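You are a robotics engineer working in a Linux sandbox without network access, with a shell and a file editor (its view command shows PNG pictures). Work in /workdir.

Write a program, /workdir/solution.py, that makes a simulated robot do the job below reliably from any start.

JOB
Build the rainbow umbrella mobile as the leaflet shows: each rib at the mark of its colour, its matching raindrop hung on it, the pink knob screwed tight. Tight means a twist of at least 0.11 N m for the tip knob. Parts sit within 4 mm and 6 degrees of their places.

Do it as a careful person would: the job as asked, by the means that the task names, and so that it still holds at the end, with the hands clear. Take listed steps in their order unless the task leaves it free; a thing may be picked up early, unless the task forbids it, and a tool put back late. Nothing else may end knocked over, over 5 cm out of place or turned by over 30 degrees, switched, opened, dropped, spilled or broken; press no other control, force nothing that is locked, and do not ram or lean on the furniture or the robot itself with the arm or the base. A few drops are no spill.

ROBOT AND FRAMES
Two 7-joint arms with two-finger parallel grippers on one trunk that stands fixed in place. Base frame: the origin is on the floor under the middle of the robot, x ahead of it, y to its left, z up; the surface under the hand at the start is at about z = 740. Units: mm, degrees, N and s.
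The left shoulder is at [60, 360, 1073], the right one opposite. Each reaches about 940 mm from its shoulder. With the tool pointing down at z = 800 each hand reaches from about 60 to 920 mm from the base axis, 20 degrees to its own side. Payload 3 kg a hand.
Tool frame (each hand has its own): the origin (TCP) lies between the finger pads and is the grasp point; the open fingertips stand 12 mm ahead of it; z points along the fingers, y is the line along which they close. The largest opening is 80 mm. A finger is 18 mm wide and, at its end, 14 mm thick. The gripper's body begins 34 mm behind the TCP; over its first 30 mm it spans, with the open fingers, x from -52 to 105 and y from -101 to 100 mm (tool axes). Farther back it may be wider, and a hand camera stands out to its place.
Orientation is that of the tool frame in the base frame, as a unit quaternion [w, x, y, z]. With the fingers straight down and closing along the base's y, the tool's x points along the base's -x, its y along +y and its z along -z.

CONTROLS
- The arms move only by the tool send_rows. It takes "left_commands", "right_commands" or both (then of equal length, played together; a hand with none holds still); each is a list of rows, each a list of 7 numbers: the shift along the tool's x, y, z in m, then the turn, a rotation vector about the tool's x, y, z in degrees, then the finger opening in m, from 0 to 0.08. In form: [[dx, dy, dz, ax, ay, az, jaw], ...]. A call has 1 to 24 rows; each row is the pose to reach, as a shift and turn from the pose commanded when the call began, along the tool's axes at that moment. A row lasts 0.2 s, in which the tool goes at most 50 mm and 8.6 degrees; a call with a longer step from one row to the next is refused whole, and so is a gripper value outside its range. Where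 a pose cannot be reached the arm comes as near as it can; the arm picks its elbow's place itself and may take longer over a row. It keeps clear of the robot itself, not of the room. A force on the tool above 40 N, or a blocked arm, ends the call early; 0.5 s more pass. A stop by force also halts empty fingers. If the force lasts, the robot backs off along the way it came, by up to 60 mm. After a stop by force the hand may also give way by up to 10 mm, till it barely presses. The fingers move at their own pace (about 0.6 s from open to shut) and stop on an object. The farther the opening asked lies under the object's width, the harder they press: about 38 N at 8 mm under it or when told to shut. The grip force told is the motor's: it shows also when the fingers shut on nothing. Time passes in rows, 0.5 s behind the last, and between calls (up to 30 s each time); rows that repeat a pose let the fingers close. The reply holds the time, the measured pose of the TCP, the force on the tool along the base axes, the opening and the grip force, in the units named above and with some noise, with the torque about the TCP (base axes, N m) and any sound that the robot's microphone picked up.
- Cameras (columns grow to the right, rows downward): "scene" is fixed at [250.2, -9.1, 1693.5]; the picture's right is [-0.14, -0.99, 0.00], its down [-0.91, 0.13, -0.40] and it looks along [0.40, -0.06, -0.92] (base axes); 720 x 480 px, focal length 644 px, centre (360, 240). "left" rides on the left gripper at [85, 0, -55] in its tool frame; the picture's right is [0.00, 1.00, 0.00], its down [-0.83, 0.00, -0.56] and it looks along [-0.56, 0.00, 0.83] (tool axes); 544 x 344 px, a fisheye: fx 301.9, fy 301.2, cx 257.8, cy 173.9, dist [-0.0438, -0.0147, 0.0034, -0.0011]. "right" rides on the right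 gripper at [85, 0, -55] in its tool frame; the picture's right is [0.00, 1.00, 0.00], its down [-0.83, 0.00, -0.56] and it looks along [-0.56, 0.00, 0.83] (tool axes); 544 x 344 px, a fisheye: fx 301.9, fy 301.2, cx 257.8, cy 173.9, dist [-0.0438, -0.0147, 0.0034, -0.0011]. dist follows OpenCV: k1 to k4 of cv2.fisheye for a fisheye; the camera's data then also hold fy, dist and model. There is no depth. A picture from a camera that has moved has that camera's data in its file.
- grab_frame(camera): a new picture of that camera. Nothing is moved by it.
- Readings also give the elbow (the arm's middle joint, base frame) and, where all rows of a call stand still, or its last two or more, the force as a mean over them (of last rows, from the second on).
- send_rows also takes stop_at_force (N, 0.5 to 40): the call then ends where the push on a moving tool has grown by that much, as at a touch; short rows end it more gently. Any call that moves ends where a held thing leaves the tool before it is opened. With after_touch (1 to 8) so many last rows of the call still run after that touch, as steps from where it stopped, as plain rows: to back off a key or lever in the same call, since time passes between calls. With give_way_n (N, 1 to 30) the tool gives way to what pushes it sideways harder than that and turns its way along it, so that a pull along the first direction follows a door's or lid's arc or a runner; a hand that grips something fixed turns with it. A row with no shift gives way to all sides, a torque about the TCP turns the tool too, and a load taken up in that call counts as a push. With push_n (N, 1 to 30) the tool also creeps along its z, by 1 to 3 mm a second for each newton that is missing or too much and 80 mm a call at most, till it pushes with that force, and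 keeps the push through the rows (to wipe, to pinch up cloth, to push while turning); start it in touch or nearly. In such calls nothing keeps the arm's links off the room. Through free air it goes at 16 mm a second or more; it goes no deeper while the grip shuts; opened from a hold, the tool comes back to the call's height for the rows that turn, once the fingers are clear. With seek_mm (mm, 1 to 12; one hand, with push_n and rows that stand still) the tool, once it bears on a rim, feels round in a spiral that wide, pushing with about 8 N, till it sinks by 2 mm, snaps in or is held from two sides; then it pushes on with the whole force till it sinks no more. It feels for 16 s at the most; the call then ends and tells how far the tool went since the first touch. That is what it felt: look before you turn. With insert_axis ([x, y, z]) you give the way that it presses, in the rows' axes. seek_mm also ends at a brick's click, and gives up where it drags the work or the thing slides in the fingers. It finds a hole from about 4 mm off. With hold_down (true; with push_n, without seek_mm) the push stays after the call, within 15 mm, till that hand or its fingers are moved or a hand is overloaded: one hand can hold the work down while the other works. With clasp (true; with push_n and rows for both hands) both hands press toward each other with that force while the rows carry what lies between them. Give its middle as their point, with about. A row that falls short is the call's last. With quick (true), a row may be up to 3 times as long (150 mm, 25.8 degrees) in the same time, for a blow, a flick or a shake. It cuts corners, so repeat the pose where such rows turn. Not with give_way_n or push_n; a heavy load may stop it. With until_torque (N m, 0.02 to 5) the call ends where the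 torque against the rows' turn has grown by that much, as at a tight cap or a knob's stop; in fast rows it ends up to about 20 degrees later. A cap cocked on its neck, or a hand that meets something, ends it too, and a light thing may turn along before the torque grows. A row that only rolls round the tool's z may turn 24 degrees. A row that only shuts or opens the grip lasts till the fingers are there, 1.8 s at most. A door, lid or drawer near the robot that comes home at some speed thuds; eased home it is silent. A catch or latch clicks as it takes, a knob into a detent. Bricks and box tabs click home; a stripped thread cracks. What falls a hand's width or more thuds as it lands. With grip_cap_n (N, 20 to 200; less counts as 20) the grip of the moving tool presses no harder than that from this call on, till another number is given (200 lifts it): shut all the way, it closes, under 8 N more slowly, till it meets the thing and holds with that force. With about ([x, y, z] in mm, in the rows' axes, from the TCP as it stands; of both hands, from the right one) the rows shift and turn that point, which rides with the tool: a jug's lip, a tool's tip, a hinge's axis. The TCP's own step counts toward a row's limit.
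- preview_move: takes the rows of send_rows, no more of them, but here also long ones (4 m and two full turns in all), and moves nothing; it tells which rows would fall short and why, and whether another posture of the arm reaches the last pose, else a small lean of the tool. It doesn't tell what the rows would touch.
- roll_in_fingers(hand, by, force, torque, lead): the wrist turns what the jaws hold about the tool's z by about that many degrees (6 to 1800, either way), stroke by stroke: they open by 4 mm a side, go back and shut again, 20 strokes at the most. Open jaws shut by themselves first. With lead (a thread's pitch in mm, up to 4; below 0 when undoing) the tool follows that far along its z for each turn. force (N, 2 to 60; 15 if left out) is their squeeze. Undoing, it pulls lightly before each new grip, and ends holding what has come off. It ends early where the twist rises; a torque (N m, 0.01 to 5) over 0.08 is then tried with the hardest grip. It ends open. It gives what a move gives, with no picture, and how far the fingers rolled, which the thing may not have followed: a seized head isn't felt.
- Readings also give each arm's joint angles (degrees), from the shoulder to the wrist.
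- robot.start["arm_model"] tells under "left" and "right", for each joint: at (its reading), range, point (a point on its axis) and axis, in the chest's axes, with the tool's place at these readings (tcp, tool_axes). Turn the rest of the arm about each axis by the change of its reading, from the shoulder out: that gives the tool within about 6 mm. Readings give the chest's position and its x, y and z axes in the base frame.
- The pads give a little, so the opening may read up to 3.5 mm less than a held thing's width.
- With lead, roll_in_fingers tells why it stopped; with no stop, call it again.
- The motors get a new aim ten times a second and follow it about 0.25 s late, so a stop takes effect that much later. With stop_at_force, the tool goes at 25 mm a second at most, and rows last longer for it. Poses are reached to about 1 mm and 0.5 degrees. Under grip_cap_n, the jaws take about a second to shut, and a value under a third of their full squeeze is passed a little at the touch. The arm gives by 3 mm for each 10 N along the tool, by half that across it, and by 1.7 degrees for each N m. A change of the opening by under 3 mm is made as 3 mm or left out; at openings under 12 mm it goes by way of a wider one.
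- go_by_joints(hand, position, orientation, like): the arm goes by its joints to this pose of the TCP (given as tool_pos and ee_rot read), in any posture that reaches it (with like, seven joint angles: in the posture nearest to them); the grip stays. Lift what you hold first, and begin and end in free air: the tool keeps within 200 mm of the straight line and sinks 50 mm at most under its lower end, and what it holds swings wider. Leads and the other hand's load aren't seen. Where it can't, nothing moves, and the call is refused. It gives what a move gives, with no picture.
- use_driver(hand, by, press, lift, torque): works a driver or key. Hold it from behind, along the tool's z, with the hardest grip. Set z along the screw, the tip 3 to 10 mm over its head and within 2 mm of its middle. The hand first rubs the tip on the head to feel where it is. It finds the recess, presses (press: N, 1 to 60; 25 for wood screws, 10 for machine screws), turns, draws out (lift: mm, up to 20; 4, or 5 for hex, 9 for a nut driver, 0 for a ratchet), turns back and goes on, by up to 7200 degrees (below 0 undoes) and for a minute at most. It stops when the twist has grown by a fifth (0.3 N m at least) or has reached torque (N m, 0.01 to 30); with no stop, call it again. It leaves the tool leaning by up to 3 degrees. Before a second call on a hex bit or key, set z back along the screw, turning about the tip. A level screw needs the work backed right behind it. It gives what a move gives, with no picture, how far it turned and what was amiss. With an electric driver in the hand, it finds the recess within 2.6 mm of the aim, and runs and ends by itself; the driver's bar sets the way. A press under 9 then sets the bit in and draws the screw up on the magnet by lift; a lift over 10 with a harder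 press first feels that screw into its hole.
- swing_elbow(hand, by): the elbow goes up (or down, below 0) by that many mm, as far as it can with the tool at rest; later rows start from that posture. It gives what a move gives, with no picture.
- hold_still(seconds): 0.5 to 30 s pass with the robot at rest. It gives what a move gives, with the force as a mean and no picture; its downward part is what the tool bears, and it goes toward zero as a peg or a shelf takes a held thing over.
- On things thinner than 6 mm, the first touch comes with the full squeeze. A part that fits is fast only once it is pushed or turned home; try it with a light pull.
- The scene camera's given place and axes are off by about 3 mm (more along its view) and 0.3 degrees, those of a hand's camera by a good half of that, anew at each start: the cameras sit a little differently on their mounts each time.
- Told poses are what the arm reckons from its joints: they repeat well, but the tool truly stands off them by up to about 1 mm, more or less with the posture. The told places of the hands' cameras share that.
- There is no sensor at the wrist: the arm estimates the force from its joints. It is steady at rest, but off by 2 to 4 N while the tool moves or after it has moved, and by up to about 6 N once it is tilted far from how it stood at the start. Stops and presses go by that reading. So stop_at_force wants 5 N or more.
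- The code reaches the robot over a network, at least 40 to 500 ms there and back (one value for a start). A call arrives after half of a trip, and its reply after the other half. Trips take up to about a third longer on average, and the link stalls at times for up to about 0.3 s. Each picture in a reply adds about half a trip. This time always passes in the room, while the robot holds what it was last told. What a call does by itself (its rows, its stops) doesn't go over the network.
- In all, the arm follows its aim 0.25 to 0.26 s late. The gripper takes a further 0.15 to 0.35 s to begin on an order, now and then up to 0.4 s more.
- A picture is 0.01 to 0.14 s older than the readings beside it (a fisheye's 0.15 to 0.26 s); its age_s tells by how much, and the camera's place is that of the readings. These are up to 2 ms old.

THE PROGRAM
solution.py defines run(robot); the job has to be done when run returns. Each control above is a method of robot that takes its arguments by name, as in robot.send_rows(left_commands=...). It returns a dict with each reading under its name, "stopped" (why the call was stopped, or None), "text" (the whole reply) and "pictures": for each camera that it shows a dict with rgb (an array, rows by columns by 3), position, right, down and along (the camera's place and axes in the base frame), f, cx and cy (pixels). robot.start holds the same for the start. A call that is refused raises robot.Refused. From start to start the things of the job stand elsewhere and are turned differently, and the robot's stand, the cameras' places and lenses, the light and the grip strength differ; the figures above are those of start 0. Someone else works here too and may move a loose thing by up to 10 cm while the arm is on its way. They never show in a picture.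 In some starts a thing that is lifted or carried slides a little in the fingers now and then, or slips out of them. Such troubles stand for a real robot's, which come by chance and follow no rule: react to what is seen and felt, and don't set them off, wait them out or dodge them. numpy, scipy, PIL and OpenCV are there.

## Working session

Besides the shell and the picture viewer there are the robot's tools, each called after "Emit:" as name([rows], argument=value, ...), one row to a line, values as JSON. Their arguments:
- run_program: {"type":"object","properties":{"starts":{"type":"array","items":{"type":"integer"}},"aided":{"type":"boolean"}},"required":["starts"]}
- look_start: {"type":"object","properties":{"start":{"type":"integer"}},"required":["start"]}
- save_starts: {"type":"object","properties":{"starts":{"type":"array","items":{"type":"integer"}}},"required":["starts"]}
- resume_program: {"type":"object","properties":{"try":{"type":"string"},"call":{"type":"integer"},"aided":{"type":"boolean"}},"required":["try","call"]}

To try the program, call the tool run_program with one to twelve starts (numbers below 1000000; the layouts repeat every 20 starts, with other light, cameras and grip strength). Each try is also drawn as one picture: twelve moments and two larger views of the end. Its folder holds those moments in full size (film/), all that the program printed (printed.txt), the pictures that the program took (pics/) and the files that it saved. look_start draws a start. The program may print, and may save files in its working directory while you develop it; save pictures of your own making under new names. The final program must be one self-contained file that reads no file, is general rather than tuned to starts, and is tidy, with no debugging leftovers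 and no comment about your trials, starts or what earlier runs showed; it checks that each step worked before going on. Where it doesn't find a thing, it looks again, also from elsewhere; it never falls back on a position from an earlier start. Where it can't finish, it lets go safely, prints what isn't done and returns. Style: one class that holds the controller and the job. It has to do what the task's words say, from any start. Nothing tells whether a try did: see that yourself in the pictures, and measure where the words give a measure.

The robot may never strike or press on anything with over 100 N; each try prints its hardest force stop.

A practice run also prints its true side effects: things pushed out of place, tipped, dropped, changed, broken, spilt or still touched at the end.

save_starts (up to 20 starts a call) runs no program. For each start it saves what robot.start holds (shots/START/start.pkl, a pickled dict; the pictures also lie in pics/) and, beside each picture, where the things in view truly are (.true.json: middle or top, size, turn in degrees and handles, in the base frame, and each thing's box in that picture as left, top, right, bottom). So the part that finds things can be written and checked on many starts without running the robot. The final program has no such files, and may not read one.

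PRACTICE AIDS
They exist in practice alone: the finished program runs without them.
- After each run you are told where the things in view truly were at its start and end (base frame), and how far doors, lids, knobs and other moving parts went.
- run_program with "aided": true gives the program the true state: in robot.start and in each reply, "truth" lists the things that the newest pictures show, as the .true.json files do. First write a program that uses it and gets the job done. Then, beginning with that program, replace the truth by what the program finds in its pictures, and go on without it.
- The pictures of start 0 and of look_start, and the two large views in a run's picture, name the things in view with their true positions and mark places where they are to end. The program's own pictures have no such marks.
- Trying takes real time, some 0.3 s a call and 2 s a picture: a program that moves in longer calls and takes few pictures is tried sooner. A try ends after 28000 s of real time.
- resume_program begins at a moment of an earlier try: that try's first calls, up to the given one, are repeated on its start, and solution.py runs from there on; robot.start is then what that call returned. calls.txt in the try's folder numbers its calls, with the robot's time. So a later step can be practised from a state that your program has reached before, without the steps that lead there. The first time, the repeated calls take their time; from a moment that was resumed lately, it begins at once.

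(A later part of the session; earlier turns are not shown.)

Emit:
run_program(starts=[211,200,209,216,207,204,201,212], aided=true)

```text
start 211: the program ran to its end; ended at 324 s after 163 calls; force stops 1, the hardest at 40 N; side effects: none; picture: runs/015_start211/film.png
truly, at the start (base frame, mm): mobile stand middle [556.0, -75.0, 824.0], turned 172.0 degrees; umbrella rib middle [495.0, 183.0, 779.0], turned 90.0 degrees; raindrop pendant middle [600.0, -287.0, 784.0], turned -90.0 degrees; umbrella rib middle [600.0, 183.0, 779.0], turned 90.0 degrees; raindrop pendant middle [664.0, -287.0, 784.0], turned -90.0 degrees; umbrella rib middle [705.0, 183.0, 779.0], turned 90.0 degrees; raindrop pendant middle [504.0, -223.0, 784.0], turned -90.0 degrees; umbrella rib middle [565.0, 183.0, 779.0], turned 90.0 degrees; raindrop pendant middle [568.0, -223.0, 784.0], turned -90.0 degrees; umbrella rib middle [670.0, 183.0, 779.0], turned 90.0 degrees; raindrop pendant middle [632.0, -223.0, 784.0], turned -90.0 degrees; umbrella rib middle [530.0, 183.0, 779.0], turned 90.0 degrees; raindrop pendant middle [696.0, -223.0, 784.0], turned -90.0 degrees; umbrella rib middle [635.0, 183.0, 779.0], turned 90.0 degrees; raindrop pendant middle [536.0, -287.0, 784.0], turned -90.0 degrees; crown ring middle [627.0, 65.0, 746.0], turned -19.0 degrees
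truly, at the end (base frame, mm): mobile stand middle [553.0, -38.0, 824.0], turned 175.0 degrees; umbrella rib middle [575.0, -97.0, 849.0], turned -69.0 degrees; raindrop pendant middle [600.0, -287.0, 784.0], turned -90.0 degrees; umbrella rib middle [612.0, -58.0, 849.0], turned -18.0 degrees; raindrop pendant middle [664.0, -287.0, 784.0], turned -90.0 degrees; umbrella rib middle [604.0, -4.0, 849.0], turned 34.0 degrees; raindrop pendant middle [504.0, -223.0, 784.0], turned -90.0 degrees; umbrella rib middle [558.0, 24.0, 849.0], turned 85.0 degrees; raindrop pendant middle [568.0, -223.0, 784.0], turned -90.0 degrees; umbrella rib middle [718.0, 164.0, 759.0], turned 59.0 degrees; raindrop pendant middle [632.0, -223.0, 784.0], turned -90.0 degrees; umbrella rib middle [530.0, 183.0, 779.0], turned 90.0 degrees; raindrop pendant middle [696.0, -223.0, 784.0], turned -90.0 degrees; umbrella rib middle [635.0, 183.0, 779.0], turned 90.0 degrees; raindrop pendant middle [536.0, -287.0, 784.0], turned -90.0 degrees; crown ring middle [660.0, -380.0, 746.0], turned -19.0 degrees
green rib: the green rib did not go in
teal rib: the left hand did not get where it should
teal rib: the teal rib is not to be seen
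teal rib: the teal rib is not to be seen

start 200: the program ran to its end; ended at 815 s after 376 calls; force stops 0; side effects: none; picture: runs/015_start200/film.png
truly, at the start (base frame, mm): mobile stand middle [576.0, -27.0, 824.0], turned 145.0 degrees; umbrella rib middle [495.0, 183.0, 779.0], turned 90.0 degrees; raindrop pendant middle [600.0, -287.0, 784.0], turned -90.0 degrees; umbrella rib middle [600.0, 183.0, 779.0], turned 90.0 degrees; raindrop pendant middle [664.0, -287.0, 784.0], turned -90.0 degrees; umbrella rib middle [705.0, 183.0, 779.0], turned 90.0 degrees; raindrop pendant middle [504.0, -223.0, 784.0], turned -90.0 degrees; umbrella rib middle [565.0, 183.0, 779.0], turned 90.0 degrees; raindrop pendant middle [568.0, -223.0, 784.0], turned -90.0 degrees; umbrella rib middle [670.0, 183.0, 779.0], turned 90.0 degrees; raindrop pendant middle [632.0, -223.0, 784.0], turned -90.0 degrees; umbrella rib middle [530.0, 183.0, 779.0], turned 90.0 degrees; raindrop pendant middle [696.0, -223.0, 784.0], turned -90.0 degrees; umbrella rib middle [635.0, 183.0, 779.0], turned 90.0 degrees; raindrop pendant middle [536.0, -287.0, 784.0], turned -90.0 degrees; crown ring middle [430.0, -223.0, 746.0], turned -35.0 degrees
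truly, at the end (base frame, mm): mobile stand middle [555.0, -43.0, 824.0], turned 60.0 degrees; umbrella rib middle [493.0, -38.0, 850.0], turned 175.0 degrees; raindrop pendant middle [451.0, -35.0, 821.0], turned -94.0 degrees; umbrella rib middle [513.0, -88.0, 850.0], turned -133.0 degrees; raindrop pendant middle [484.0, -119.0, 821.0], turned -45.0 degrees; umbrella rib middle [564.0, -104.0, 850.0], turned -82.0 degrees; raindrop pendant middle [570.0, -146.0, 821.0], turned -171.0 degrees; umbrella rib middle [609.0, -74.0, 850.0], turned -30.0 degrees; raindrop pendant middle [644.0, -95.0, 821.0], turned -117.0 degrees; umbrella rib middle [612.0, -20.0, 850.0], turned 22.0 degrees; raindrop pendant middle [651.0, -4.0, 821.0], turned -67.0 degrees; umbrella rib middle [573.0, 17.0, 850.0], turned 73.0 degrees; raindrop pendant middle [585.0, 57.0, 821.0], turned -17.0 degrees; umbrella rib middle [520.0, 9.0, 850.0], turned 124.0 degrees; raindrop pendant middle [497.0, 43.0, 821.0], turned -145.0 degrees; crown ring middle [555.0, -42.0, 892.0], turned -17.0 degrees
purple raindrop: the purple raindrop did not go over its hook

start 209: the program ran to its end; ended at 471 s after 203 calls; force stops 0; side effects: mobile knob is still touched; picture: runs/015_start209/film.png
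truly, at the start (base frame, mm): mobile stand middle [647.0, -72.0, 824.0], turned 136.0 degrees; umbrella rib middle [545.0, 183.0, 779.0], turned 90.0 degrees; raindrop pendant middle [650.0, -287.0, 784.0], turned -90.0 degrees; umbrella rib middle [650.0, 183.0, 779.0], turned 90.0 degrees; raindrop pendant middle [714.0, -287.0, 784.0], turned -90.0 degrees; umbrella rib middle [755.0, 183.0, 779.0], turned 90.0 degrees; raindrop pendant middle [554.0, -223.0, 784.0], turned -90.0 degrees; umbrella rib middle [615.0, 183.0, 779.0], turned 90.0 degrees; raindrop pendant middle [618.0, -223.0, 784.0], turned -90.0 degrees; umbrella rib middle [720.0, 183.0, 779.0], turned 90.0 degrees; raindrop pendant middle [682.0, -223.0, 784.0], turned -90.0 degrees; umbrella rib middle [580.0, 183.0, 779.0], turned 90.0 degrees; raindrop pendant middle [746.0, -223.0, 784.0], turned -90.0 degrees; umbrella rib middle [685.0, 183.0, 779.0], turned 90.0 degrees; raindrop pendant middle [586.0, -287.0, 784.0], turned -90.0 degrees; crown ring middle [797.0, 49.0, 746.0], turned -55.0 degrees
truly, at the end (base frame, mm): mobile stand middle [559.0, -44.0, 863.0], turned 129.0 degrees; umbrella rib middle [533.0, -99.0, 891.0], turned -115.0 degrees; raindrop pendant middle [650.0, -287.0, 784.0], turned -90.0 degrees; umbrella rib middle [587.0, -99.0, 890.0], turned -64.0 degrees; raindrop pendant middle [714.0, -287.0, 784.0], turned -90.0 degrees; umbrella rib middle [621.0, -56.0, 888.0], turned -13.0 degrees; raindrop pendant middle [554.0, -223.0, 784.0], turned -90.0 degrees; umbrella rib middle [608.0, -3.0, 886.0], turned 39.0 degrees; raindrop pendant middle [618.0, -223.0, 784.0], turned -90.0 degrees; umbrella rib middle [559.0, 20.0, 886.0], turned 90.0 degrees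; raindrop pendant middle [682.0, -223.0, 784.0], turned -90.0 degrees; umbrella rib middle [510.0, -4.0, 888.0], turned 142.0 degrees; raindrop pendant middle [746.0, -223.0, 784.0], turned -90.0 degrees; umbrella rib middle [499.0, -57.0, 890.0], turned -167.0 degrees; raindrop pendant middle [586.0, -287.0, 784.0], turned -90.0 degrees; crown ring middle [560.0, -41.0, 932.0], turned -134.0 degrees
knob: the knob did not go in
knob: the stand is not to be seen
knob: the stand is not to be seen

start 216: the program ran to its end; ended at 422 s after 223 calls; force stops 0; side effects: none; picture: runs/015_start216/film.png
truly, at the start (base frame, mm): mobile stand middle [754.0, -96.0, 824.0], turned -39.0 degrees; umbrella rib middle [545.0, 83.0, 779.0], turned 90.0 degrees; raindrop pendant middle [650.0, -387.0, 784.0], turned -90.0 degrees; umbrella rib middle [650.0, 83.0, 779.0], turned 90.0 degrees; raindrop pendant middle [714.0, -387.0, 784.0], turned -90.0 degrees; umbrella rib middle [755.0, 83.0, 779.0], turned 90.0 degrees; raindrop pendant middle [554.0, -323.0, 784.0], turned -90.0 degrees; umbrella rib middle [615.0, 83.0, 779.0], turned 90.0 degrees; raindrop pendant middle [618.0, -323.0, 784.0], turned -90.0 degrees; umbrella rib middle [720.0, 83.0, 779.0], turned 90.0 degrees; raindrop pendant middle [682.0, -323.0, 784.0], turned -90.0 degrees; umbrella rib middle [580.0, 83.0, 779.0], turned 90.0 degrees; raindrop pendant middle [746.0, -323.0, 784.0], turned -90.0 degrees; umbrella rib middle [685.0, 83.0, 779.0], turned 90.0 degrees; raindrop pendant middle [586.0, -387.0, 784.0], turned -90.0 degrees; crown ring middle [484.0, 7.0, 746.0], turned 149.0 degrees
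truly, at the end (base frame, mm): mobile stand middle [590.0, -131.0, 824.0], turned -33.0 degrees; umbrella rib middle [598.0, -69.0, 849.0], turned 83.0 degrees; raindrop pendant middle [650.0, -387.0, 784.0], turned -90.0 degrees; umbrella rib middle [547.0, -86.0, 849.0], turned 134.0 degrees; raindrop pendant middle [714.0, -387.0, 784.0], turned -90.0 degrees; umbrella rib middle [528.0, -137.0, 849.0], turned -175.0 degrees; raindrop pendant middle [554.0, -323.0, 784.0], turned -90.0 degrees; umbrella rib middle [556.0, -183.0, 849.0], turned -123.0 degrees; raindrop pendant middle [618.0, -323.0, 784.0], turned -90.0 degrees; umbrella rib middle [610.0, -190.0, 849.0], turned -72.0 degrees; raindrop pendant middle [682.0, -323.0, 784.0], turned -90.0 degrees; umbrella rib middle [649.0, -153.0, 849.0], turned -20.0 degrees; raindrop pendant middle [746.0, -323.0, 784.0], turned -90.0 degrees; umbrella rib middle [644.0, -99.0, 849.0], turned 31.0 degrees; raindrop pendant middle [586.0, -387.0, 784.0], turned -90.0 degrees; crown ring middle [636.0, -474.0, 746.0], turned 153.0 degrees
orange rib: the orange rib is not to be seen in its slot
ring: the ring slid in the fingers
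ring: the ring is not to be seen
ring: the ring is not to be seen

start 207: the program ran to its end; ended at 924 s after 402 calls; force stops 0; side effects: none; picture: runs/015_start207/film.png
truly, at the start (base frame, mm): mobile stand middle [665.0, -96.0, 824.0], turned 156.0 degrees; umbrella rib middle [595.0, 133.0, 779.0], turned 90.0 degrees; raindrop pendant middle [700.0, -337.0, 784.0], turned -90.0 degrees; umbrella rib middle [700.0, 133.0, 779.0], turned 90.0 degrees; raindrop pendant middle [764.0, -337.0, 784.0], turned -90.0 degrees; umbrella rib middle [805.0, 133.0, 779.0], turned 90.0 degrees; raindrop pendant middle [604.0, -273.0, 784.0], turned -90.0 degrees; umbrella rib middle [665.0, 133.0, 779.0], turned 90.0 degrees; raindrop pendant middle [668.0, -273.0, 784.0], turned -90.0 degrees; umbrella rib middle [770.0, 133.0, 779.0], turned 90.0 degrees; raindrop pendant middle [732.0, -273.0, 784.0], turned -90.0 degrees; umbrella rib middle [630.0, 133.0, 779.0], turned 90.0 degrees; raindrop pendant middle [796.0, -273.0, 784.0], turned -90.0 degrees; umbrella rib middle [735.0, 133.0, 779.0], turned 90.0 degrees; raindrop pendant middle [636.0, -337.0, 784.0], turned -90.0 degrees; crown ring middle [538.0, -11.0, 746.0], turned 65.0 degrees
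truly, at the end (base frame, mm): mobile stand middle [588.0, -86.0, 824.0], turned 160.0 degrees; umbrella rib middle [594.0, -148.0, 850.0], turned -84.0 degrees; raindrop pendant middle [599.0, -189.0, 821.0], turned -175.0 degrees; umbrella rib middle [640.0, -120.0, 850.0], turned -33.0 degrees; raindrop pendant middle [675.0, -143.0, 821.0], turned -123.0 degrees; umbrella rib middle [647.0, -66.0, 850.0], turned 18.0 degrees; raindrop pendant middle [687.0, -53.0, 821.0], turned -69.0 degrees; umbrella rib middle [610.0, -28.0, 850.0], turned 70.0 degrees; raindrop pendant middle [623.0, 12.0, 821.0], turned -19.0 degrees; umbrella rib middle [556.0, -33.0, 850.0], turned 121.0 degrees; raindrop pendant middle [534.0, 3.0, 821.0], turned -149.0 degrees; umbrella rib middle [526.0, -78.0, 850.0], turned 173.0 degrees; raindrop pendant middle [485.0, -73.0, 821.0], turned -102.0 degrees; umbrella rib middle [544.0, -130.0, 850.0], turned -135.0 degrees; raindrop pendant middle [515.0, -159.0, 821.0], turned -50.0 degrees; crown ring middle [588.0, -86.0, 892.0], turned 66.0 degrees

start 204: the program ran to its end; ended at 852 s after 406 calls; force stops 0; side effects: none; picture: runs/015_start204/film.png
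truly, at the start (base frame, mm): mobile stand middle [531.0, -134.0, 824.0], turned -175.0 degrees; umbrella rib middle [445.0, 133.0, 779.0], turned 90.0 degrees; raindrop pendant middle [550.0, -337.0, 784.0], turned -90.0 degrees; umbrella rib middle [550.0, 133.0, 779.0], turned 90.0 degrees; raindrop pendant middle [614.0, -337.0, 784.0], turned -90.0 degrees; umbrella rib middle [655.0, 133.0, 779.0], turned 90.0 degrees; raindrop pendant middle [454.0, -273.0, 784.0], turned -90.0 degrees; umbrella rib middle [515.0, 133.0, 779.0], turned 90.0 degrees; raindrop pendant middle [518.0, -273.0, 784.0], turned -90.0 degrees; umbrella rib middle [620.0, 133.0, 779.0], turned 90.0 degrees; raindrop pendant middle [582.0, -273.0, 784.0], turned -90.0 degrees; umbrella rib middle [480.0, 133.0, 779.0], turned 90.0 degrees; raindrop pendant middle [646.0, -273.0, 784.0], turned -90.0 degrees; umbrella rib middle [585.0, 133.0, 779.0], turned 90.0 degrees; raindrop pendant middle [486.0, -337.0, 784.0], turned -90.0 degrees; crown ring middle [412.0, 1.0, 746.0], turned -65.0 degrees
truly, at the end (base frame, mm): mobile stand middle [489.0, -96.0, 824.0], turned 93.0 degrees; umbrella rib middle [435.0, -126.0, 850.0], turned -151.0 degrees; raindrop pendant middle [398.0, -146.0, 821.0], turned -62.0 degrees; umbrella rib middle [479.0, -157.0, 850.0], turned -99.0 degrees; raindrop pendant middle [472.0, -198.0, 821.0], turned -12.0 degrees; umbrella rib middle [530.0, -142.0, 850.0], turned -48.0 degrees; raindrop pendant middle [558.0, -173.0, 821.0], turned -139.0 degrees; umbrella rib middle [551.0, -92.0, 850.0], turned 4.0 degrees; raindrop pendant middle [593.0, -89.0, 821.0], turned -87.0 degrees; umbrella rib middle [525.0, -45.0, 850.0], turned 55.0 degrees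; raindrop pendant middle [549.0, -11.0, 821.0], turned -35.0 degrees; umbrella rib middle [472.0, -36.0, 850.0], turned 106.0 degrees; raindrop pendant middle [461.0, 4.0, 821.0], turned -160.0 degrees; umbrella rib middle [431.0, -72.0, 849.0], turned 158.0 degrees; raindrop pendant middle [393.0, -56.0, 821.0], turned -110.0 degrees; crown ring middle [489.0, -96.0, 892.0], turned -124.0 degrees
orange rib: the orange rib is not to be seen in its slot

start 201: the program ran to its end; ended at 230 s after 120 calls; force stops 0; side effects: mobile rib orange is still touched; picture: runs/015_start201/film.png
truly, at the start (base frame, mm): mobile stand middle [661.0, -86.0, 824.0], turned 45.0 degrees; umbrella rib middle [495.0, 183.0, 779.0], turned 90.0 degrees; raindrop pendant middle [600.0, -287.0, 784.0], turned -90.0 degrees; umbrella rib middle [600.0, 183.0, 779.0], turned 90.0 degrees; raindrop pendant middle [664.0, -287.0, 784.0], turned -90.0 degrees; umbrella rib middle [705.0, 183.0, 779.0], turned 90.0 degrees; raindrop pendant middle [504.0, -223.0, 784.0], turned -90.0 degrees; umbrella rib middle [565.0, 183.0, 779.0], turned 90.0 degrees; raindrop pendant middle [568.0, -223.0, 784.0], turned -90.0 degrees; umbrella rib middle [670.0, 183.0, 779.0], turned 90.0 degrees; raindrop pendant middle [632.0, -223.0, 784.0], turned -90.0 degrees; umbrella rib middle [530.0, 183.0, 779.0], turned 90.0 degrees; raindrop pendant middle [696.0, -223.0, 784.0], turned -90.0 degrees; umbrella rib middle [635.0, 183.0, 779.0], turned 90.0 degrees; raindrop pendant middle [536.0, -287.0, 784.0], turned -90.0 degrees; crown ring middle [567.0, 62.0, 746.0], turned 117.0 degrees
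truly, at the end (base frame, mm): mobile stand middle [549.0, -36.0, 824.0], turned 20.0 degrees; umbrella rib middle [505.0, 8.0, 849.0], turned 135.0 degrees; raindrop pendant middle [600.0, -287.0, 784.0], turned -90.0 degrees; umbrella rib middle [525.0, 84.0, 994.0], turned -179.0 degrees; raindrop pendant middle [664.0, -287.0, 784.0], turned -90.0 degrees; umbrella rib middle [705.0, 183.0, 779.0], turned 90.0 degrees; raindrop pendant middle [504.0, -223.0, 784.0], turned -90.0 degrees; umbrella rib middle [565.0, 183.0, 779.0], turned 90.0 degrees; raindrop pendant middle [568.0, -223.0, 784.0], turned -90.0 degrees; umbrella rib middle [670.0, 183.0, 779.0], turned 90.0 degrees; raindrop pendant middle [632.0, -223.0, 784.0], turned -90.0 degrees; umbrella rib middle [530.0, 183.0, 779.0], turned 90.0 degrees; raindrop pendant middle [696.0, -223.0, 784.0], turned -90.0 degrees; umbrella rib middle [635.0, 183.0, 779.0], turned 90.0 degrees; raindrop pendant middle [536.0, -287.0, 784.0], turned -90.0 degrees; crown ring middle [661.0, -378.0, 746.0], turned 117.0 degrees
orange rib: the orange rib slid in the fingers
orange rib: the orange rib slid in the fingers
orange rib: the right hand did not get where it should

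start 212: the program ran to its end; ended at 670 s after 249 calls; force stops 0; side effects: none; picture: runs/015_start212/film.png
truly, at the start (base frame, mm): mobile stand middle [712.0, -132.0, 824.0], turned 129.0 degrees; umbrella rib middle [545.0, 133.0, 779.0], turned 90.0 degrees; raindrop pendant middle [650.0, -337.0, 784.0], turned -90.0 degrees; umbrella rib middle [650.0, 133.0, 779.0], turned 90.0 degrees; raindrop pendant middle [714.0, -337.0, 784.0], turned -90.0 degrees; umbrella rib middle [755.0, 133.0, 779.0], turned 90.0 degrees; raindrop pendant middle [554.0, -273.0, 784.0], turned -90.0 degrees; umbrella rib middle [615.0, 133.0, 779.0], turned 90.0 degrees; raindrop pendant middle [618.0, -273.0, 784.0], turned -90.0 degrees; umbrella rib middle [720.0, 133.0, 779.0], turned 90.0 degrees; raindrop pendant middle [682.0, -273.0, 784.0], turned -90.0 degrees; umbrella rib middle [580.0, 133.0, 779.0], turned 90.0 degrees; raindrop pendant middle [746.0, -273.0, 784.0], turned -90.0 degrees; umbrella rib middle [685.0, 133.0, 779.0], turned 90.0 degrees; raindrop pendant middle [586.0, -337.0, 784.0], turned -90.0 degrees; crown ring middle [687.0, 16.0, 746.0], turned 177.0 degrees
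truly, at the end (base frame, mm): mobile stand middle [591.0, -89.0, 824.0], turned 62.0 degrees; umbrella rib middle [529.0, -87.0, 850.0], turned 178.0 degrees; raindrop pendant middle [650.0, -337.0, 784.0], turned -91.0 degrees; umbrella rib middle [550.0, -136.0, 850.0], turned -130.0 degrees; raindrop pendant middle [714.0, -337.0, 784.0], turned -90.0 degrees; umbrella rib middle [603.0, -150.0, 850.0], turned -78.0 degrees; raindrop pendant middle [554.0, -273.0, 784.0], turned -90.0 degrees; umbrella rib middle [646.0, -118.0, 850.0], turned -28.0 degrees; raindrop pendant middle [618.0, -273.0, 784.0], turned -90.0 degrees; umbrella rib middle [647.0, -64.0, 850.0], turned 24.0 degrees; raindrop pendant middle [682.0, -273.0, 784.0], turned -90.0 degrees; umbrella rib middle [607.0, -29.0, 850.0], turned 75.0 degrees; raindrop pendant middle [746.0, -273.0, 784.0], turned -90.0 degrees; umbrella rib middle [553.0, -39.0, 850.0], turned 127.0 degrees; raindrop pendant middle [586.0, -337.0, 784.0], turned -90.0 degrees; crown ring middle [591.0, -89.0, 892.0], turned 155.0 degrees
red raindrop: the right hand did not get where it should
red raindrop: the red raindrop is not between the fingers
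red raindrop: the red raindrop is not between the fingers
```

```bash
cd /workdir && wc -l src/*.py dev/*.py && cat src/1_geometry.py
```

```text
   236 src/1_geometry.py
   288 src/2_vision.py
   673 src/3_job.py
    50 dev/base.py
    69 dev/cal1.py
    37 dev/cal2.py
    32 dev/e1.py
    52 dev/e2.py
    51 dev/e3.py
     8 dev/e4.py
     7 dev/ed.py
    15 dev/f1.py
    27 dev/geo.py
    83 dev/hook.py
    33 dev/k1.py
    12 dev/k2.py
    18 dev/lay.py
    16 dev/mont.py
    42 dev/o1.py
    10 dev/o2.py
    18 dev/ov.py
    12 dev/plan.py
    32 dev/ref1.py
    32 dev/ref2.py
    45 dev/ref3.py
    37 dev/ref4.py
    18 dev/ref5.py
    43 dev/rp.py
     7 dev/t0.py
    27 dev/t1.py
    19 dev/t2.py
    11 dev/t3.py
    18 dev/t4.py
    15 dev/t5.py
    98 dev/x1.py
   119 dev/x2.py
     8 dev/x3.py
    19 dev/x4.py
    21 dev/x5.py
  2358 total
"""Builds the rainbow umbrella mobile: ribs, crown ring, knob, raindrops.

Everything is found with the two hand cameras. Outline models of the parts are fitted to the
edges in the pictures, first coarsely from above and then from close by before each grip and
each placing. Poses are 4 x 4 matrices; units are mm, degrees, N and s.
"""
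import cv2
import numpy as np
from numpy.linalg import inv, norm
from scipy.optimize import linear_sum_assignment
from scipy.spatial.transform import Rotation


# ------------------------------------------------------------------ poses

def shift(x=0.0, y=0.0, z=0.0):
    pose = np.eye(4)
    pose[:3, 3] = x, y, z
    return pose


def turn(x=0.0, y=0.0, z=0.0):
    """The pose turned by the rotation vector x, y, z."""
    pose = np.eye(4)
    pose[:3, :3] = Rotation.from_rotvec([x, y, z], degrees=True).as_matrix()
    return pose


def twist(step):
    return shift(*step[:3]) @ turn(*step[3:])


def untwist(pose):
    return np.r_[pose[:3, 3], Rotation.from_matrix(pose[:3, :3]).as_rotvec(degrees=True)]


def carry(pose, points):
    return np.asarray(points, float) @ pose[:3, :3].T + pose[:3, 3]


def spot(pose):
    return pose[:3, 3]


def bearing(vector):
    return np.degrees(np.arctan2(vector[1], vector[0]))


def wrap(angle, middle=0.0):
    return (angle - middle + 180.0) % 360.0 - 180.0 + middle


def lean(pose):
    """The angle between a pose's z and the vertical."""
    return np.degrees(np.arccos(np.clip(abs(pose[2, 2]), 0.0, 1.0)))


def unit(vectors):
    return vectors / np.maximum(norm(vectors, axis=-1, keepdims=True), 1e-9)


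def arc(x, z, radius, first, last, count):
    angles = np.radians(np.linspace(first, last, count))
    return [(x + radius * np.cos(a), z + radius * np.sin(a)) for a in angles]


DOWN = turn(y=180.0)        # fingers down, hand camera toward the robot


# ------------------------------------------------------------------ shapes
# A shape has edge samples (point, tangent, the normals of the two faces that meet there and
# the outward direction), solids that hide what lies behind them, and points on its skin.

def shape(edges=(), solids=(), skin=()):
    return {"edges": np.array(edges, float).reshape(-1, 5, 3), "solids": list(solids),
            "skin": np.array(skin, float).reshape(-1, 3)}


def box(low, high):
    """A solid: its pose, its corners and no outline."""
    return np.eye(4), np.minimum(low, high), np.maximum(low, high), None


def prism(loops, half, pose=np.eye(4)):
    """A solid with an outline in x and z (four cells a mm) that reaches `half` along y."""
    low, high = np.min(loops[0], 0), np.max(loops[0], 0)
    cells = np.zeros(np.ceil((high - low)[::-1] * 4 + 1).astype(int), np.uint8)
    cv2.fillPoly(cells, [np.int32(np.round((np.array(p) - low) * 4)) for p in loops], 1)
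    return pose, np.array([low[0], -half, low[1]]), np.array([high[0], half, high[1]]), cells


def cylinder(radius, bottom, top):
    return prism([arc(0, 0, radius, 0, 360, 33)], (top - bottom) / 2,
                 shift(z=(top + bottom) / 2) @ turn(x=90))


def along(a, b, step):
    """Points on a line, each in the middle of a piece about `step` long."""
    a, b = np.array(a, float), np.array(b, float)
    count = max(1, round(norm(b - a) / step))
    return [a + (b - a) * (k + 0.5) / count for k in range(count)]


def marking(a, b, outward, facing, step=1.5):
    """Edge samples of a line that shows wherever it isn't hidden."""
    tangent, facing = unit(np.subtract(b, a)), np.array(facing, float)
    return [(p, tangent, facing, -facing, outward) for p in along(a, b, step)]


def plate(loops, half=2.0):
    """A flat part: an outline (counterclockwise) with holes (clockwise) in x and z."""
    edges, y = [], np.array([0.0, 1.0, 0.0])
    for loop in loops:
        corners = np.array([(x, 0.0, z) for x, z in loop])
        tangents = unit(np.roll(corners, -1, 0) - corners)
        walls = np.cross(y, tangents)
        for k, (a, b) in enumerate(zip(corners, np.roll(corners, -1, 0))):
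            for p in along(a, b, 2.0):
                edges += [(p + side * half * y, tangents[k], walls[k], side * y, walls[k] + side * y)
                          for side in (-1, 1)]
            if walls[k] @ tangents[k - 1] > 0.05:
                edges += [(a + part * half * y, y, walls[k - 1], walls[k], walls[k - 1] + walls[k])
                          for part in (-0.45, -0.15, 0.15, 0.45)]
    skin = np.array([edge[0] for edge in edges])[::3]
    return shape(edges, [prism(loops, half)], skin)


def lathe(profile, solids, facets=48):
    """A round part: a profile (radius, height), counterclockwise, turned about z."""
    edges, corners = [], np.array([(r, 0.0, z) for r, z in profile])
    tangents = unit(np.diff(corners, axis=0))
    walls = np.cross([0.0, 1.0, 0.0], tangents)
    before, after = turn(z=-180 / facets), turn(z=180 / facets)
    for k, wall in enumerate(walls):
        edges += [(p, tangents[k], carry(before, wall), carry(after, wall), wall)
                  for p in along(corners[k], corners[k + 1], 1.5)]
        if k:
            edges.append((corners[k], (0, 1, 0), walls[k - 1], wall, walls[k - 1] + wall))
    edges = np.concatenate([carry(turn(z=360 * k / facets), edges) for k in range(facets)])
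    return shape(edges, solids, edges[::7, 0])


def ring_shape():
    """The crown ring, from the middle of its bottom; its hole shows as a darker spot."""
    ring = lathe([(0, 0), (RING_RADIUS, 0), (RING_RADIUS, RING_HEIGHT), (0, RING_HEIGHT)],
                 [cylinder(RING_RADIUS - 0.2, 0, RING_HEIGHT - 0.1)])
    rim = marking((3.25, -0.5, RING_HEIGHT), (3.25, 0.5, RING_HEIGHT), (1, 0, 0), (0, 0, 1))
    hole = [carry(turn(z=angle), rim) for angle in range(0, 360, 20)]
    return {**ring, "edges": np.concatenate([ring["edges"], *hole])}


def hub_shape():
    """The stand, from the middle of its hub's top; x points at the red mark."""
    up, edges, tones = (0, 0, 1), [], []
    inner, outer, half = SLOT_RADIUS - 6.6, SLOT_RADIUS + 6.6, 2.75
    slot = marking((inner, -1.5, 0), (inner, 1.5, 0), (-1, 0, 0), up, 1.0)
    mark = []
    for side in (-1, 1):
        slot += marking((inner + 1, side * half, 0), (outer - 1, side * half, 0), (0, side, 0), up)
        mark += list(carry(turn(z=side * 21.75), marking((30, 0, 0), (36, 0, 0), (0, side, 0), up)))
    for angle in (-19, -16, -13, -10, 10, 13, 16, 19):
        mark += list(carry(turn(z=angle), marking((28.7, -1, 0), (28.7, 1, 0), (-1, 0, 0), up, 2)))
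    for k in range(7):
        edges += list(carry(turn(z=k * SECTOR), slot + mark))
        tones += [DARK] * len(slot) + [k] * len(mark)
    drums = [(65, -88, -74), (38, -16, -0.5), (7, 0, POST_TOP), (2.5, POST_TOP, STUD_TOP)]
    skin = [(x, y, top) for radius, _, top in drums for x, y in arc(0, 0, radius, 0, 345, 24)]
    return {**shape(edges, [cylinder(*drum) for drum in drums[1:]], skin), "tones": np.array(tones)}


def pads_shape(opening):
    """The black finger pads in the tool frame."""
    edges, front = [], (1, 0, 0)
    for side in (-1, 1):
        def y(depth):
            return side * (opening / 2 + depth)
        edges += marking((8.8, y(9.4), -3), (8.8, y(9.4), 9), (0, side, 0), front, 0.8)
        edges += marking((8.8, y(2), 10.45), (8.8, y(8), 10.45), (0, 0, 1), front, 0.8)
        edges += marking((-7, y(8.3), -4.3), (7, y(8.3), -4.3), (0, side, 0), (0, 0, -1), 1.2)
        edges += marking((-8.8, y(2), -4.3), (-8.8, y(7), -4.3), (-1, 0, 0), (0, 0, -1), 0.8)
    return shape(edges)


def hand_shape(opening):
    """The gripper with its camera, as boxes in the tool frame."""
    solids = [box((-27, -102, -130), (27, 102, -34)), box((-53, -22, -130), (0, 22, -42)),
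              box((-56, -56, -260), (56, 56, -105))]
    for side in (-1, 1):
        gap = side * opening / 2
        solids += [box((-9.5, gap, -5), (9.5, gap + side * 14.5, 12.5)),
                   box((-10, gap + side * 7, -12), (10, gap + side * 20, -3)),
                   box((-11.5, gap + side * 10, -36), (11.5, gap + side * 26, -12))]
    return shape(solids=solids + [box((30, -19, -110), (106, 19, -38))])


def rack_shape(length, width):
    x, y = np.meshgrid(np.linspace(-length / 2, length / 2, 25), np.linspace(-width / 2, width / 2, 13))
    return shape(solids=[box((-length / 2, -width / 2, -RACK_HEIGHT), (length / 2, width / 2, 0))],
                 skin=np.stack([x, y, 0 * x], -1))


COLOURS = ("red", "orange", "yellow", "green", "teal", "blue", "purple")   # round the hub
HUES = np.array([1.0, 25.0, 48.0, 117.0, 178.0, 222.0, 268.0, 338.0])      # these and pink
PINK, DARK = 7, 8

TABLE = 740.0
RACK_HEIGHT = 17.0
HUB_TOP = TABLE + 88.0
POST_TOP, RING_SEAT, KNOB_SEAT, STUD_TOP = 57.0, 58.0, 70.0, 79.0      # over the hub
SLOT_RADIUS = 21.0
SECTOR = 360.0 / 7
TAB_DEPTH = 14.0
RING_RADIUS, RING_HEIGHT = 18.5, 12.0

# A rib: from the middle of its tab's root, x toward the hook. A raindrop: from its hole.
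RIB_OUTLINE = [(-12, 0), (-6, 0), (-6, -12.6), (-4.6, -TAB_DEPTH), (4.6, -TAB_DEPTH), (6, -12.6), (6, 0),
               (15.4, 0), (18.5, 3.7), (23.2, 6.7), (30, 8.1), (37.3, 7.2), (43, 4.3), (46.4, 0), (49.3, 0),
               (52, 3.4), (57.4, 5.1), (63, 3.9), (66.8, 0), (91.9, 0), (93, 3), (89, 8.4), (86.4, 8.5),
               (85.4, 5), (75.8, 5), (73.4, 13), (70.2, 19.7), (65.2, 26.6), (60.1, 32), (49.9, 39.9),
               (39.6, 45.6), (29.4, 49.9), (19.2, 53), (9, 55.4), (-1.3, 57.1), (-12, 58)]
DROP_OUTLINE = arc(0, -27, 18, 166, 374, 19) + arc(0, 35.5, 2.7, 14, 166, 4)
SHAPES = {
    "rib": plate([RIB_OUTLINE]),
    "raindrop": plate([DROP_OUTLINE, arc(0, 0, 7.3, 360, 20, 18)]),
    "ring": ring_shape(),
    "knob": lathe([(0, 0), (12.9, 0), (12.9, 12.9), (12, 16.4), (9.1, 20.3), (4.8, 23), (0, 24)],
                  [cylinder(12.7, 0, 13), cylinder(8, 13, 20)]),
    "stand": hub_shape(),
    "rib rack": rack_shape(234, 124),
    "raindrop rack": rack_shape(213, 114),
}
# Where the parts stand in their racks, from the middle of the rack's top.
RACK_PLACES = {
    "rib": [shift(35 * k, -42.5, 0) @ turn(z=90) for k in range(-3, 4)],
    "raindrop": [shift(32 * k, 32 if k % 2 else -32, 30) @ turn(z=-90) for k in range(-3, 4)],
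}
```

```bash
cd /workdir && cat src/2_vision.py
```

```text
# ------------------------------------------------------------------ pictures
# A view is a white-balanced picture with its lens and the poses of its camera and its hand.
# A thing is a dict with a shape, a pose and a tone (a colour's index, PINK or DARK).

CAMERA = shift(85.0, 0.0, -54.65) @ turn(y=-34.25) @ turn(z=90.0)      # in the tool frame


def thing(form, pose, tone=None):
    return {"shape": form, "pose": pose, "tone": tone}


def project(view, points):
    """Pixel places of points in a fisheye picture."""
    x, y, z = np.moveaxis(carry(inv(view["pose"]), points), -1, 0)
    radius = np.maximum(np.hypot(x, y), 1e-9)
    angle = np.minimum(np.arctan2(radius, z), 1.3)
    scale = angle * np.polyval([*view["dist"][::-1], 1.0], angle ** 2) / radius
    return np.stack([x * scale, y * scale], -1) * view["focal"] + view["centre"]


def in_picture(view, pixels, border=4):
    size = np.array(view["rgb"].shape[1::-1])
    return ((pixels > border) & (pixels < size - 1 - border)).all(-1) \
        & (norm(pixels - view["centre"], axis=-1) < 292)


def sample(image, pixels, how=cv2.INTER_LINEAR):
    return cv2.remap(image, pixels.astype(np.float32), None, how, borderMode=cv2.BORDER_REPLICATE)


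def hidden(points, eye, things):
    """Which points lie behind the solids of these things, seen from `eye`."""
    behind = np.zeros(len(points), bool)
    for item in things:
        for pose, low, high, cells in item["shape"]["solids"]:
            back = inv(item["pose"] @ pose)
            start, end = carry(back, points), carry(back, eye)
            if np.all((end > low) & (end < high)):
                continue
            ray = end - start + 1e-9
            a, b = (low - start) / ray, (high - start) / ray
            enter = np.maximum(np.minimum(a, b).max(1), 0.0)
            leave = np.minimum(np.maximum(a, b).min(1), 1.0)
            hit = np.flatnonzero((enter < leave) & ~behind)
            if cells is not None and len(hit):
                parts = np.linspace(enter[hit], leave[hit], 14, axis=1)[..., None]
                inside = start[hit, None] + parts * ray[hit, None]
                index = np.round((inside - low) * 4).astype(int)
                hit = hit[cells[index[..., 2], index[..., 0]].any(1)]
            behind[hit] = True
    return behind


def hue_and_saturation(rgb):
    hsv = cv2.cvtColor(np.clip(rgb, 1.0, None).astype(np.float32), cv2.COLOR_RGB2HSV)
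    return hsv[..., 0], hsv[..., 1]


def likeness(rgb, tone):
    """From 0 to 1: how well colours match the hue of a tone."""
    hue, saturation = hue_and_saturation(rgb)
    width = np.array([16.0, 11.0, 13.0, 35.0, 25.0, 22.0, 28.0, 22.0])[tone]
    return np.exp(-(wrap(hue - HUES[tone]) / width) ** 2) * np.clip((saturation - 0.12) / 0.25, 0, 1)


def white_balance(rgb):
    """The colour of the bright, nearly grey and unclipped part of a picture."""
    pixels = cv2.GaussianBlur(rgb.astype(np.float32), (0, 0), 1.0).reshape(-1, 3)
    pixels = pixels[(pixels.max(1) < 250) & (pixels.min(1) > 0.65 * pixels.max(1))]
    pixels = pixels[pixels.min(1) >= np.percentile(pixels.min(1), 60)]
    return np.median(pixels / pixels.mean(1, keepdims=True), 0)


# ------------------------------------------------------------------ fitting outlines

def match_edges(view, item, reach, others):
    """Looks for a thing's outline within `reach` pixels of where its pose puts it.

    Gives the outline's visible points, the pixels by which each moves across the edge for a mm,
    the distance to the edge found and that edge's weight (0 where there is none).
    """
    form, pose, eye = item["shape"], item["pose"], spot(view["pose"])
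    edges = form["edges"] @ pose[:3, :3].T
    edges[:, 0] += spot(pose)
    sight = eye - edges[:, 0]
    keep = (edges[:, 2] * sight).sum(1) * (edges[:, 3] * sight).sum(1) < 0
    keep &= in_picture(view, project(view, edges[:, 0]))
    keep[keep] = ~hidden(edges[keep, 0] + 0.35 * unit(edges[keep, 4]), eye, [item, *others])
    points, tones = edges[keep, 0], np.broadcast_to(form.get("tones", item["tone"]), len(keep))[keep]
    if not len(points):
        return points, points, np.zeros(0), np.zeros(0)
    pixels = project(view, points)
    slope = np.stack([project(view, points + 0.1 * axis) - pixels for axis in np.eye(3)], 2) * 10
    ahead = unit(np.einsum("nij,nj->ni", slope, edges[keep, 1]))
    across = ahead[:, ::-1] * [1, -1]
    across *= np.sign(np.einsum("ni,nij,nj->n", across, slope, edges[keep, 4]))[:, None]

    steps = np.arange(-reach - 2.0, reach + 2.01, 0.5)
    line = pixels[:, None] + steps[:, None] * across[:, None]
    profile = np.mean([sample(view["rgb"], line + k * ahead[:, None], cv2.INTER_CUBIC)
                       for k in (-0.8, 0.0, 0.8)], 0)
    strength = norm(profile[:, 4:-1] - profile[:, 1:-4], axis=2)
    strength = (strength[:, 1:] + strength[:, :-1]) / 2
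    inner, outer = profile[:, :-6], profile[:, 6:]
    dark, tint = (tones == DARK)[:, None], np.minimum(tones, PINK)[:, None]
    darker = (outer.sum(2) - inner.sum(2)) / np.maximum(outer.sum(2), 30.0)
    fitting = np.where(dark, np.clip(2.5 * darker, 0, 1),
                       np.clip(likeness(inner, tint) - 0.8 * likeness(outer, tint), 0, 1))[:, 1:-1]
    before, here, after = strength[:, :-2], strength[:, 1:-1], strength[:, 2:]
    steps = steps[4:-4]
    score = np.sqrt(here) * fitting * ((here >= before) & (here > after) & (here > 7) & (fitting > 0.15))
    best = (score * (1 - 0.5 * (steps / reach) ** 2)).argmax(1)
    at = np.arange(len(best)), best
    bend = np.minimum(before[at] - 2 * here[at] + after[at], -1e-6)
    offset = steps[best] + np.clip(0.25 * (before[at] - after[at]) / bend, -0.25, 0.25)
    return points, np.einsum("ni,nij->nj", across, slope), offset, np.minimum(score[at] / 3.5, 1.0)


def fit(views, items, slack, others=(), reaches=(6, 4, 2.5, 2), frame=None):
    """Moves things as one body till their outlines lie on the edges in the views.

    `slack` tells how far off the six coordinates of `frame` (else of the first thing) may be.
    Gives the motion in the base frame, the share of the outline found and the points found.
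    """
    frame = items[0]["pose"] if frame is None else frame
    stiffness = np.diag(1.0 / np.square(slack))
    step, motion, share, found = np.zeros(6), np.eye(4), 0.0, 0
    for reach in reaches:
        moved = [{**item, "pose": motion @ item["pose"]} for item in items]
        matches = [match_edges(view, item, reach,
                               [*view["hands"], *others, *(m for m in moved if m is not item)])
                   for view in views for item in moved]
        points, slopes, offsets, weights = (np.concatenate(part) for part in zip(*matches))
        if np.count_nonzero(weights) < 8:
            return motion, 0.0, 0
        now = motion @ frame
        rows = np.hstack([slopes @ now[:3, :3],
                          np.radians(np.cross(points - spot(now), slopes) @ now[:3, :3])])
        change = np.zeros(6)
        for scale in np.geomspace(reach, max(0.5, reach / 4), 8):
            weight = weights / (1 + ((offsets - rows @ change) / scale) ** 2) ** 2
            change = np.linalg.solve(rows.T @ (rows * weight[:, None]) + stiffness,
                                     rows.T @ (weight * offsets) - stiffness @ step)
        step = untwist(twist(step) @ twist(change))
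        motion = frame @ twist(step) @ inv(frame)
        found = np.count_nonzero((weights > 0) & (abs(offsets - rows @ change) < 1.0))
        share = found / len(points)
    return motion, share, found


def far_end_shift(view, item):
    """The shift that puts the far end of a held flat part where the hand's camera sees it, if it does."""
    points, slopes, offsets, weights = match_edges(view, item, 9, [])
    across = abs(unit(slopes) @ view["tool"][:3, 1]) < 0.5
    rows = project(view, points)[:, 1]
    end = across & (rows < rows.min(initial=1000.0) + 1.5) & (weights > 0.6)
    if np.count_nonzero(end) < 3:
        return None
    return np.median(slopes[end] * (offsets[end] / norm(slopes[end], axis=1) ** 2)[:, None], 0)


# ------------------------------------------------------------------ searching the table

CELL = 2.0
GRID = np.stack(np.meshgrid(np.arange(280, 960, CELL), np.arange(-660, 360, CELL), indexing="ij"), -1)


def plan(view, height):
    """The picture laid out on a level plane, and where it shows that plane."""
    points = np.dstack([GRID, np.full(GRID.shape[:2], height)])
    pixels, sparse = project(view, points), points[2::4, 2::4]
    behind = hidden(sparse.reshape(-1, 3), spot(view["pose"]), view["hands"]).reshape(sparse.shape[:2])
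    behind = cv2.resize(cv2.dilate(behind.astype(np.uint8), np.ones((3, 3))), GRID.shape[1::-1])
    return sample(view["rgb"], pixels), in_picture(view, pixels) & (behind == 0)


def paleness(views, height):
    """Near 0 where some view shows bare table, well below it on dark or coloured things."""
    layers = []
    for view in views:
        rgb, seen = plan(view, height)
        level = np.log(np.maximum(rgb.min(2), 12.0))
        layers.append(np.where(seen, level - np.percentile(level[seen], 75), np.nan))
    return np.array(layers)


def stencil(mask):
    return (mask / mask.sum()).astype(np.float32)


def offsets_within(radius):
    return np.mgrid[-radius:radius + 1:CELL, -radius:radius + 1:CELL]


def smooth(image, kernel):
    return cv2.filter2D(image.astype(np.float32), -1, kernel.astype(np.float32))


def peaks(score, count, area=True, apart=30):
    """The cells with the highest scores, some way apart."""
    score, cells = np.where(area, score, -np.inf), []
    for _ in range(count):
        cells.append(np.unravel_index(score.argmax(), score.shape))
        score[norm(GRID - GRID[cells[-1]], axis=2) < apart] = -np.inf
    return cells


def rack_guesses(views, form):
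    """Dark oblongs of a rack's size with pale table on all four sides."""
    pale = np.nan_to_num(np.fmax.reduce(paleness(views, TABLE + RACK_HEIGHT)), nan=-0.6)
    half, (x, y), scores = form["solids"][0][2], offsets_within(150), []
    yaws = np.arange(-18, 19, 3)
    for yaw in np.radians(yaws):
        u, v = x * np.cos(yaw) + y * np.sin(yaw), y * np.cos(yaw) - x * np.sin(yaw)
        sides = []
        for a, b, length, width in ((u, v, half[0], half[1]), (v, u, half[1], half[0])):
            for sign in (-1, 1):
                band = (abs(b) < width) & (abs(sign * a - length) < 12)
                sides.append(smooth(pale, stencil(band & (sign * a > length))
                                    - stencil(band & (sign * a < length))))
        scores.append(np.mean(sides, 0) + np.min(sides, 0))
    return [shift(*GRID[cell], TABLE + RACK_HEIGHT) @ turn(z=yaws[np.argmax(scores, 0)[cell]])
            for cell in peaks(np.max(scores, 0), 3)]


def tone_maps(views, height):
    """For each tone, how well the views agree that there is something of it at this height."""
    total, count = 0.0, 0
    for view in views:
        rgb, seen = plan(view, height)
        total, count = total + seen * likeness(rgb, np.arange(8)[:, None, None]), count + seen
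    return (total / np.maximum(count, min(2, len(views)))).astype(np.float32)


def pattern_guesses(probes, height, area):
    """Level poses that bring each probe (a map, x, y) onto a high value of its map."""
    best, yaws = np.full(GRID.shape[:2], -np.inf), np.zeros(GRID.shape[:2])
    for yaw in range(0, 360, 5):
        score = sum(np.roll(layer, -np.int32(np.round(carry(turn(z=yaw), (x, y, 0))[:2] / CELL)), (0, 1))
                    for layer, x, y in probes)
        yaws[score > best] = yaw
        best = np.maximum(best, score)
    return [shift(*GRID[cell], height) @ turn(z=yaws[cell]) for cell in peaks(best, 4, area, 12)]


def stand_guesses(views, area, ribs):
    """Poses at which the hub's marks and the mounted ribs show their colours."""
    probes = []
    for height, radii in ((0, (100, 108)), (20, (50, 84)), (44, (20, 54))):
        maps = [cv2.GaussianBlur(layer, (0, 0), 1.0) for layer in tone_maps(views, HUB_TOP + height)]
        places = [(k, radius, 0) for k in ribs for radius in radii]
        places += [(k, 33, side) for k in range(7) for side in (-14, 14) if height == 0]
        probes += [(maps[k], *carry(turn(z=k * SECTOR + side), (radius, 0, 0))[:2])
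                   for k, radius, side in places]
    return pattern_guesses(probes, HUB_TOP, area)


def ring_guesses(views, area):
    """Dark grey discs with pale table all round."""
    x, y = offsets_within(34)
    radius, angle = np.hypot(x, y), np.degrees(np.arctan2(y, x))
    pale = np.nan_to_num(np.fmax.reduce(paleness(views, TABLE + RING_HEIGHT / 2)), nan=-0.6)
    round_it = [smooth(pale, stencil((abs(radius - 24) < 4) & (abs(wrap(angle - a)) < 30)))
                for a in range(0, 360, 60)]
    score = np.sort(round_it, 0)[1] - smooth(pale, stencil(abs(radius - 11) < 5))
    return [shift(*GRID[cell], TABLE) for cell in peaks(score, 4, area)]


def knob_guesses(views, area):
    """Pink blobs."""
    radius = np.hypot(*offsets_within(30))
    score = smooth(tone_maps(views, TABLE + 12)[PINK], stencil(radius < 11) - stencil(abs(radius - 25) < 4))
    return [shift(*GRID[cell], TABLE) for cell in peaks(score, 4, area)]


def face_tones(views, item, others):
    """How well the visible face of a flat part matches each of the seven colours."""
    outline = item["shape"]["skin"] * [1, 0, 1]
    middle = outline.mean(0) + [0, 0, 12]
    points, votes = carry(item["pose"], middle + 0.75 * (outline - middle)), []
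    for view in views:
        pixels = project(view, points)
        seen = in_picture(view, pixels) & ~hidden(points, spot(view["pose"]), [*view["hands"], *others])
        if seen.any():
            votes.append(likeness(sample(view["rgb"], pixels[None, seen]), np.arange(7)[:, None]))
    return np.hstack(votes).mean(1) if votes else np.zeros(7)
```

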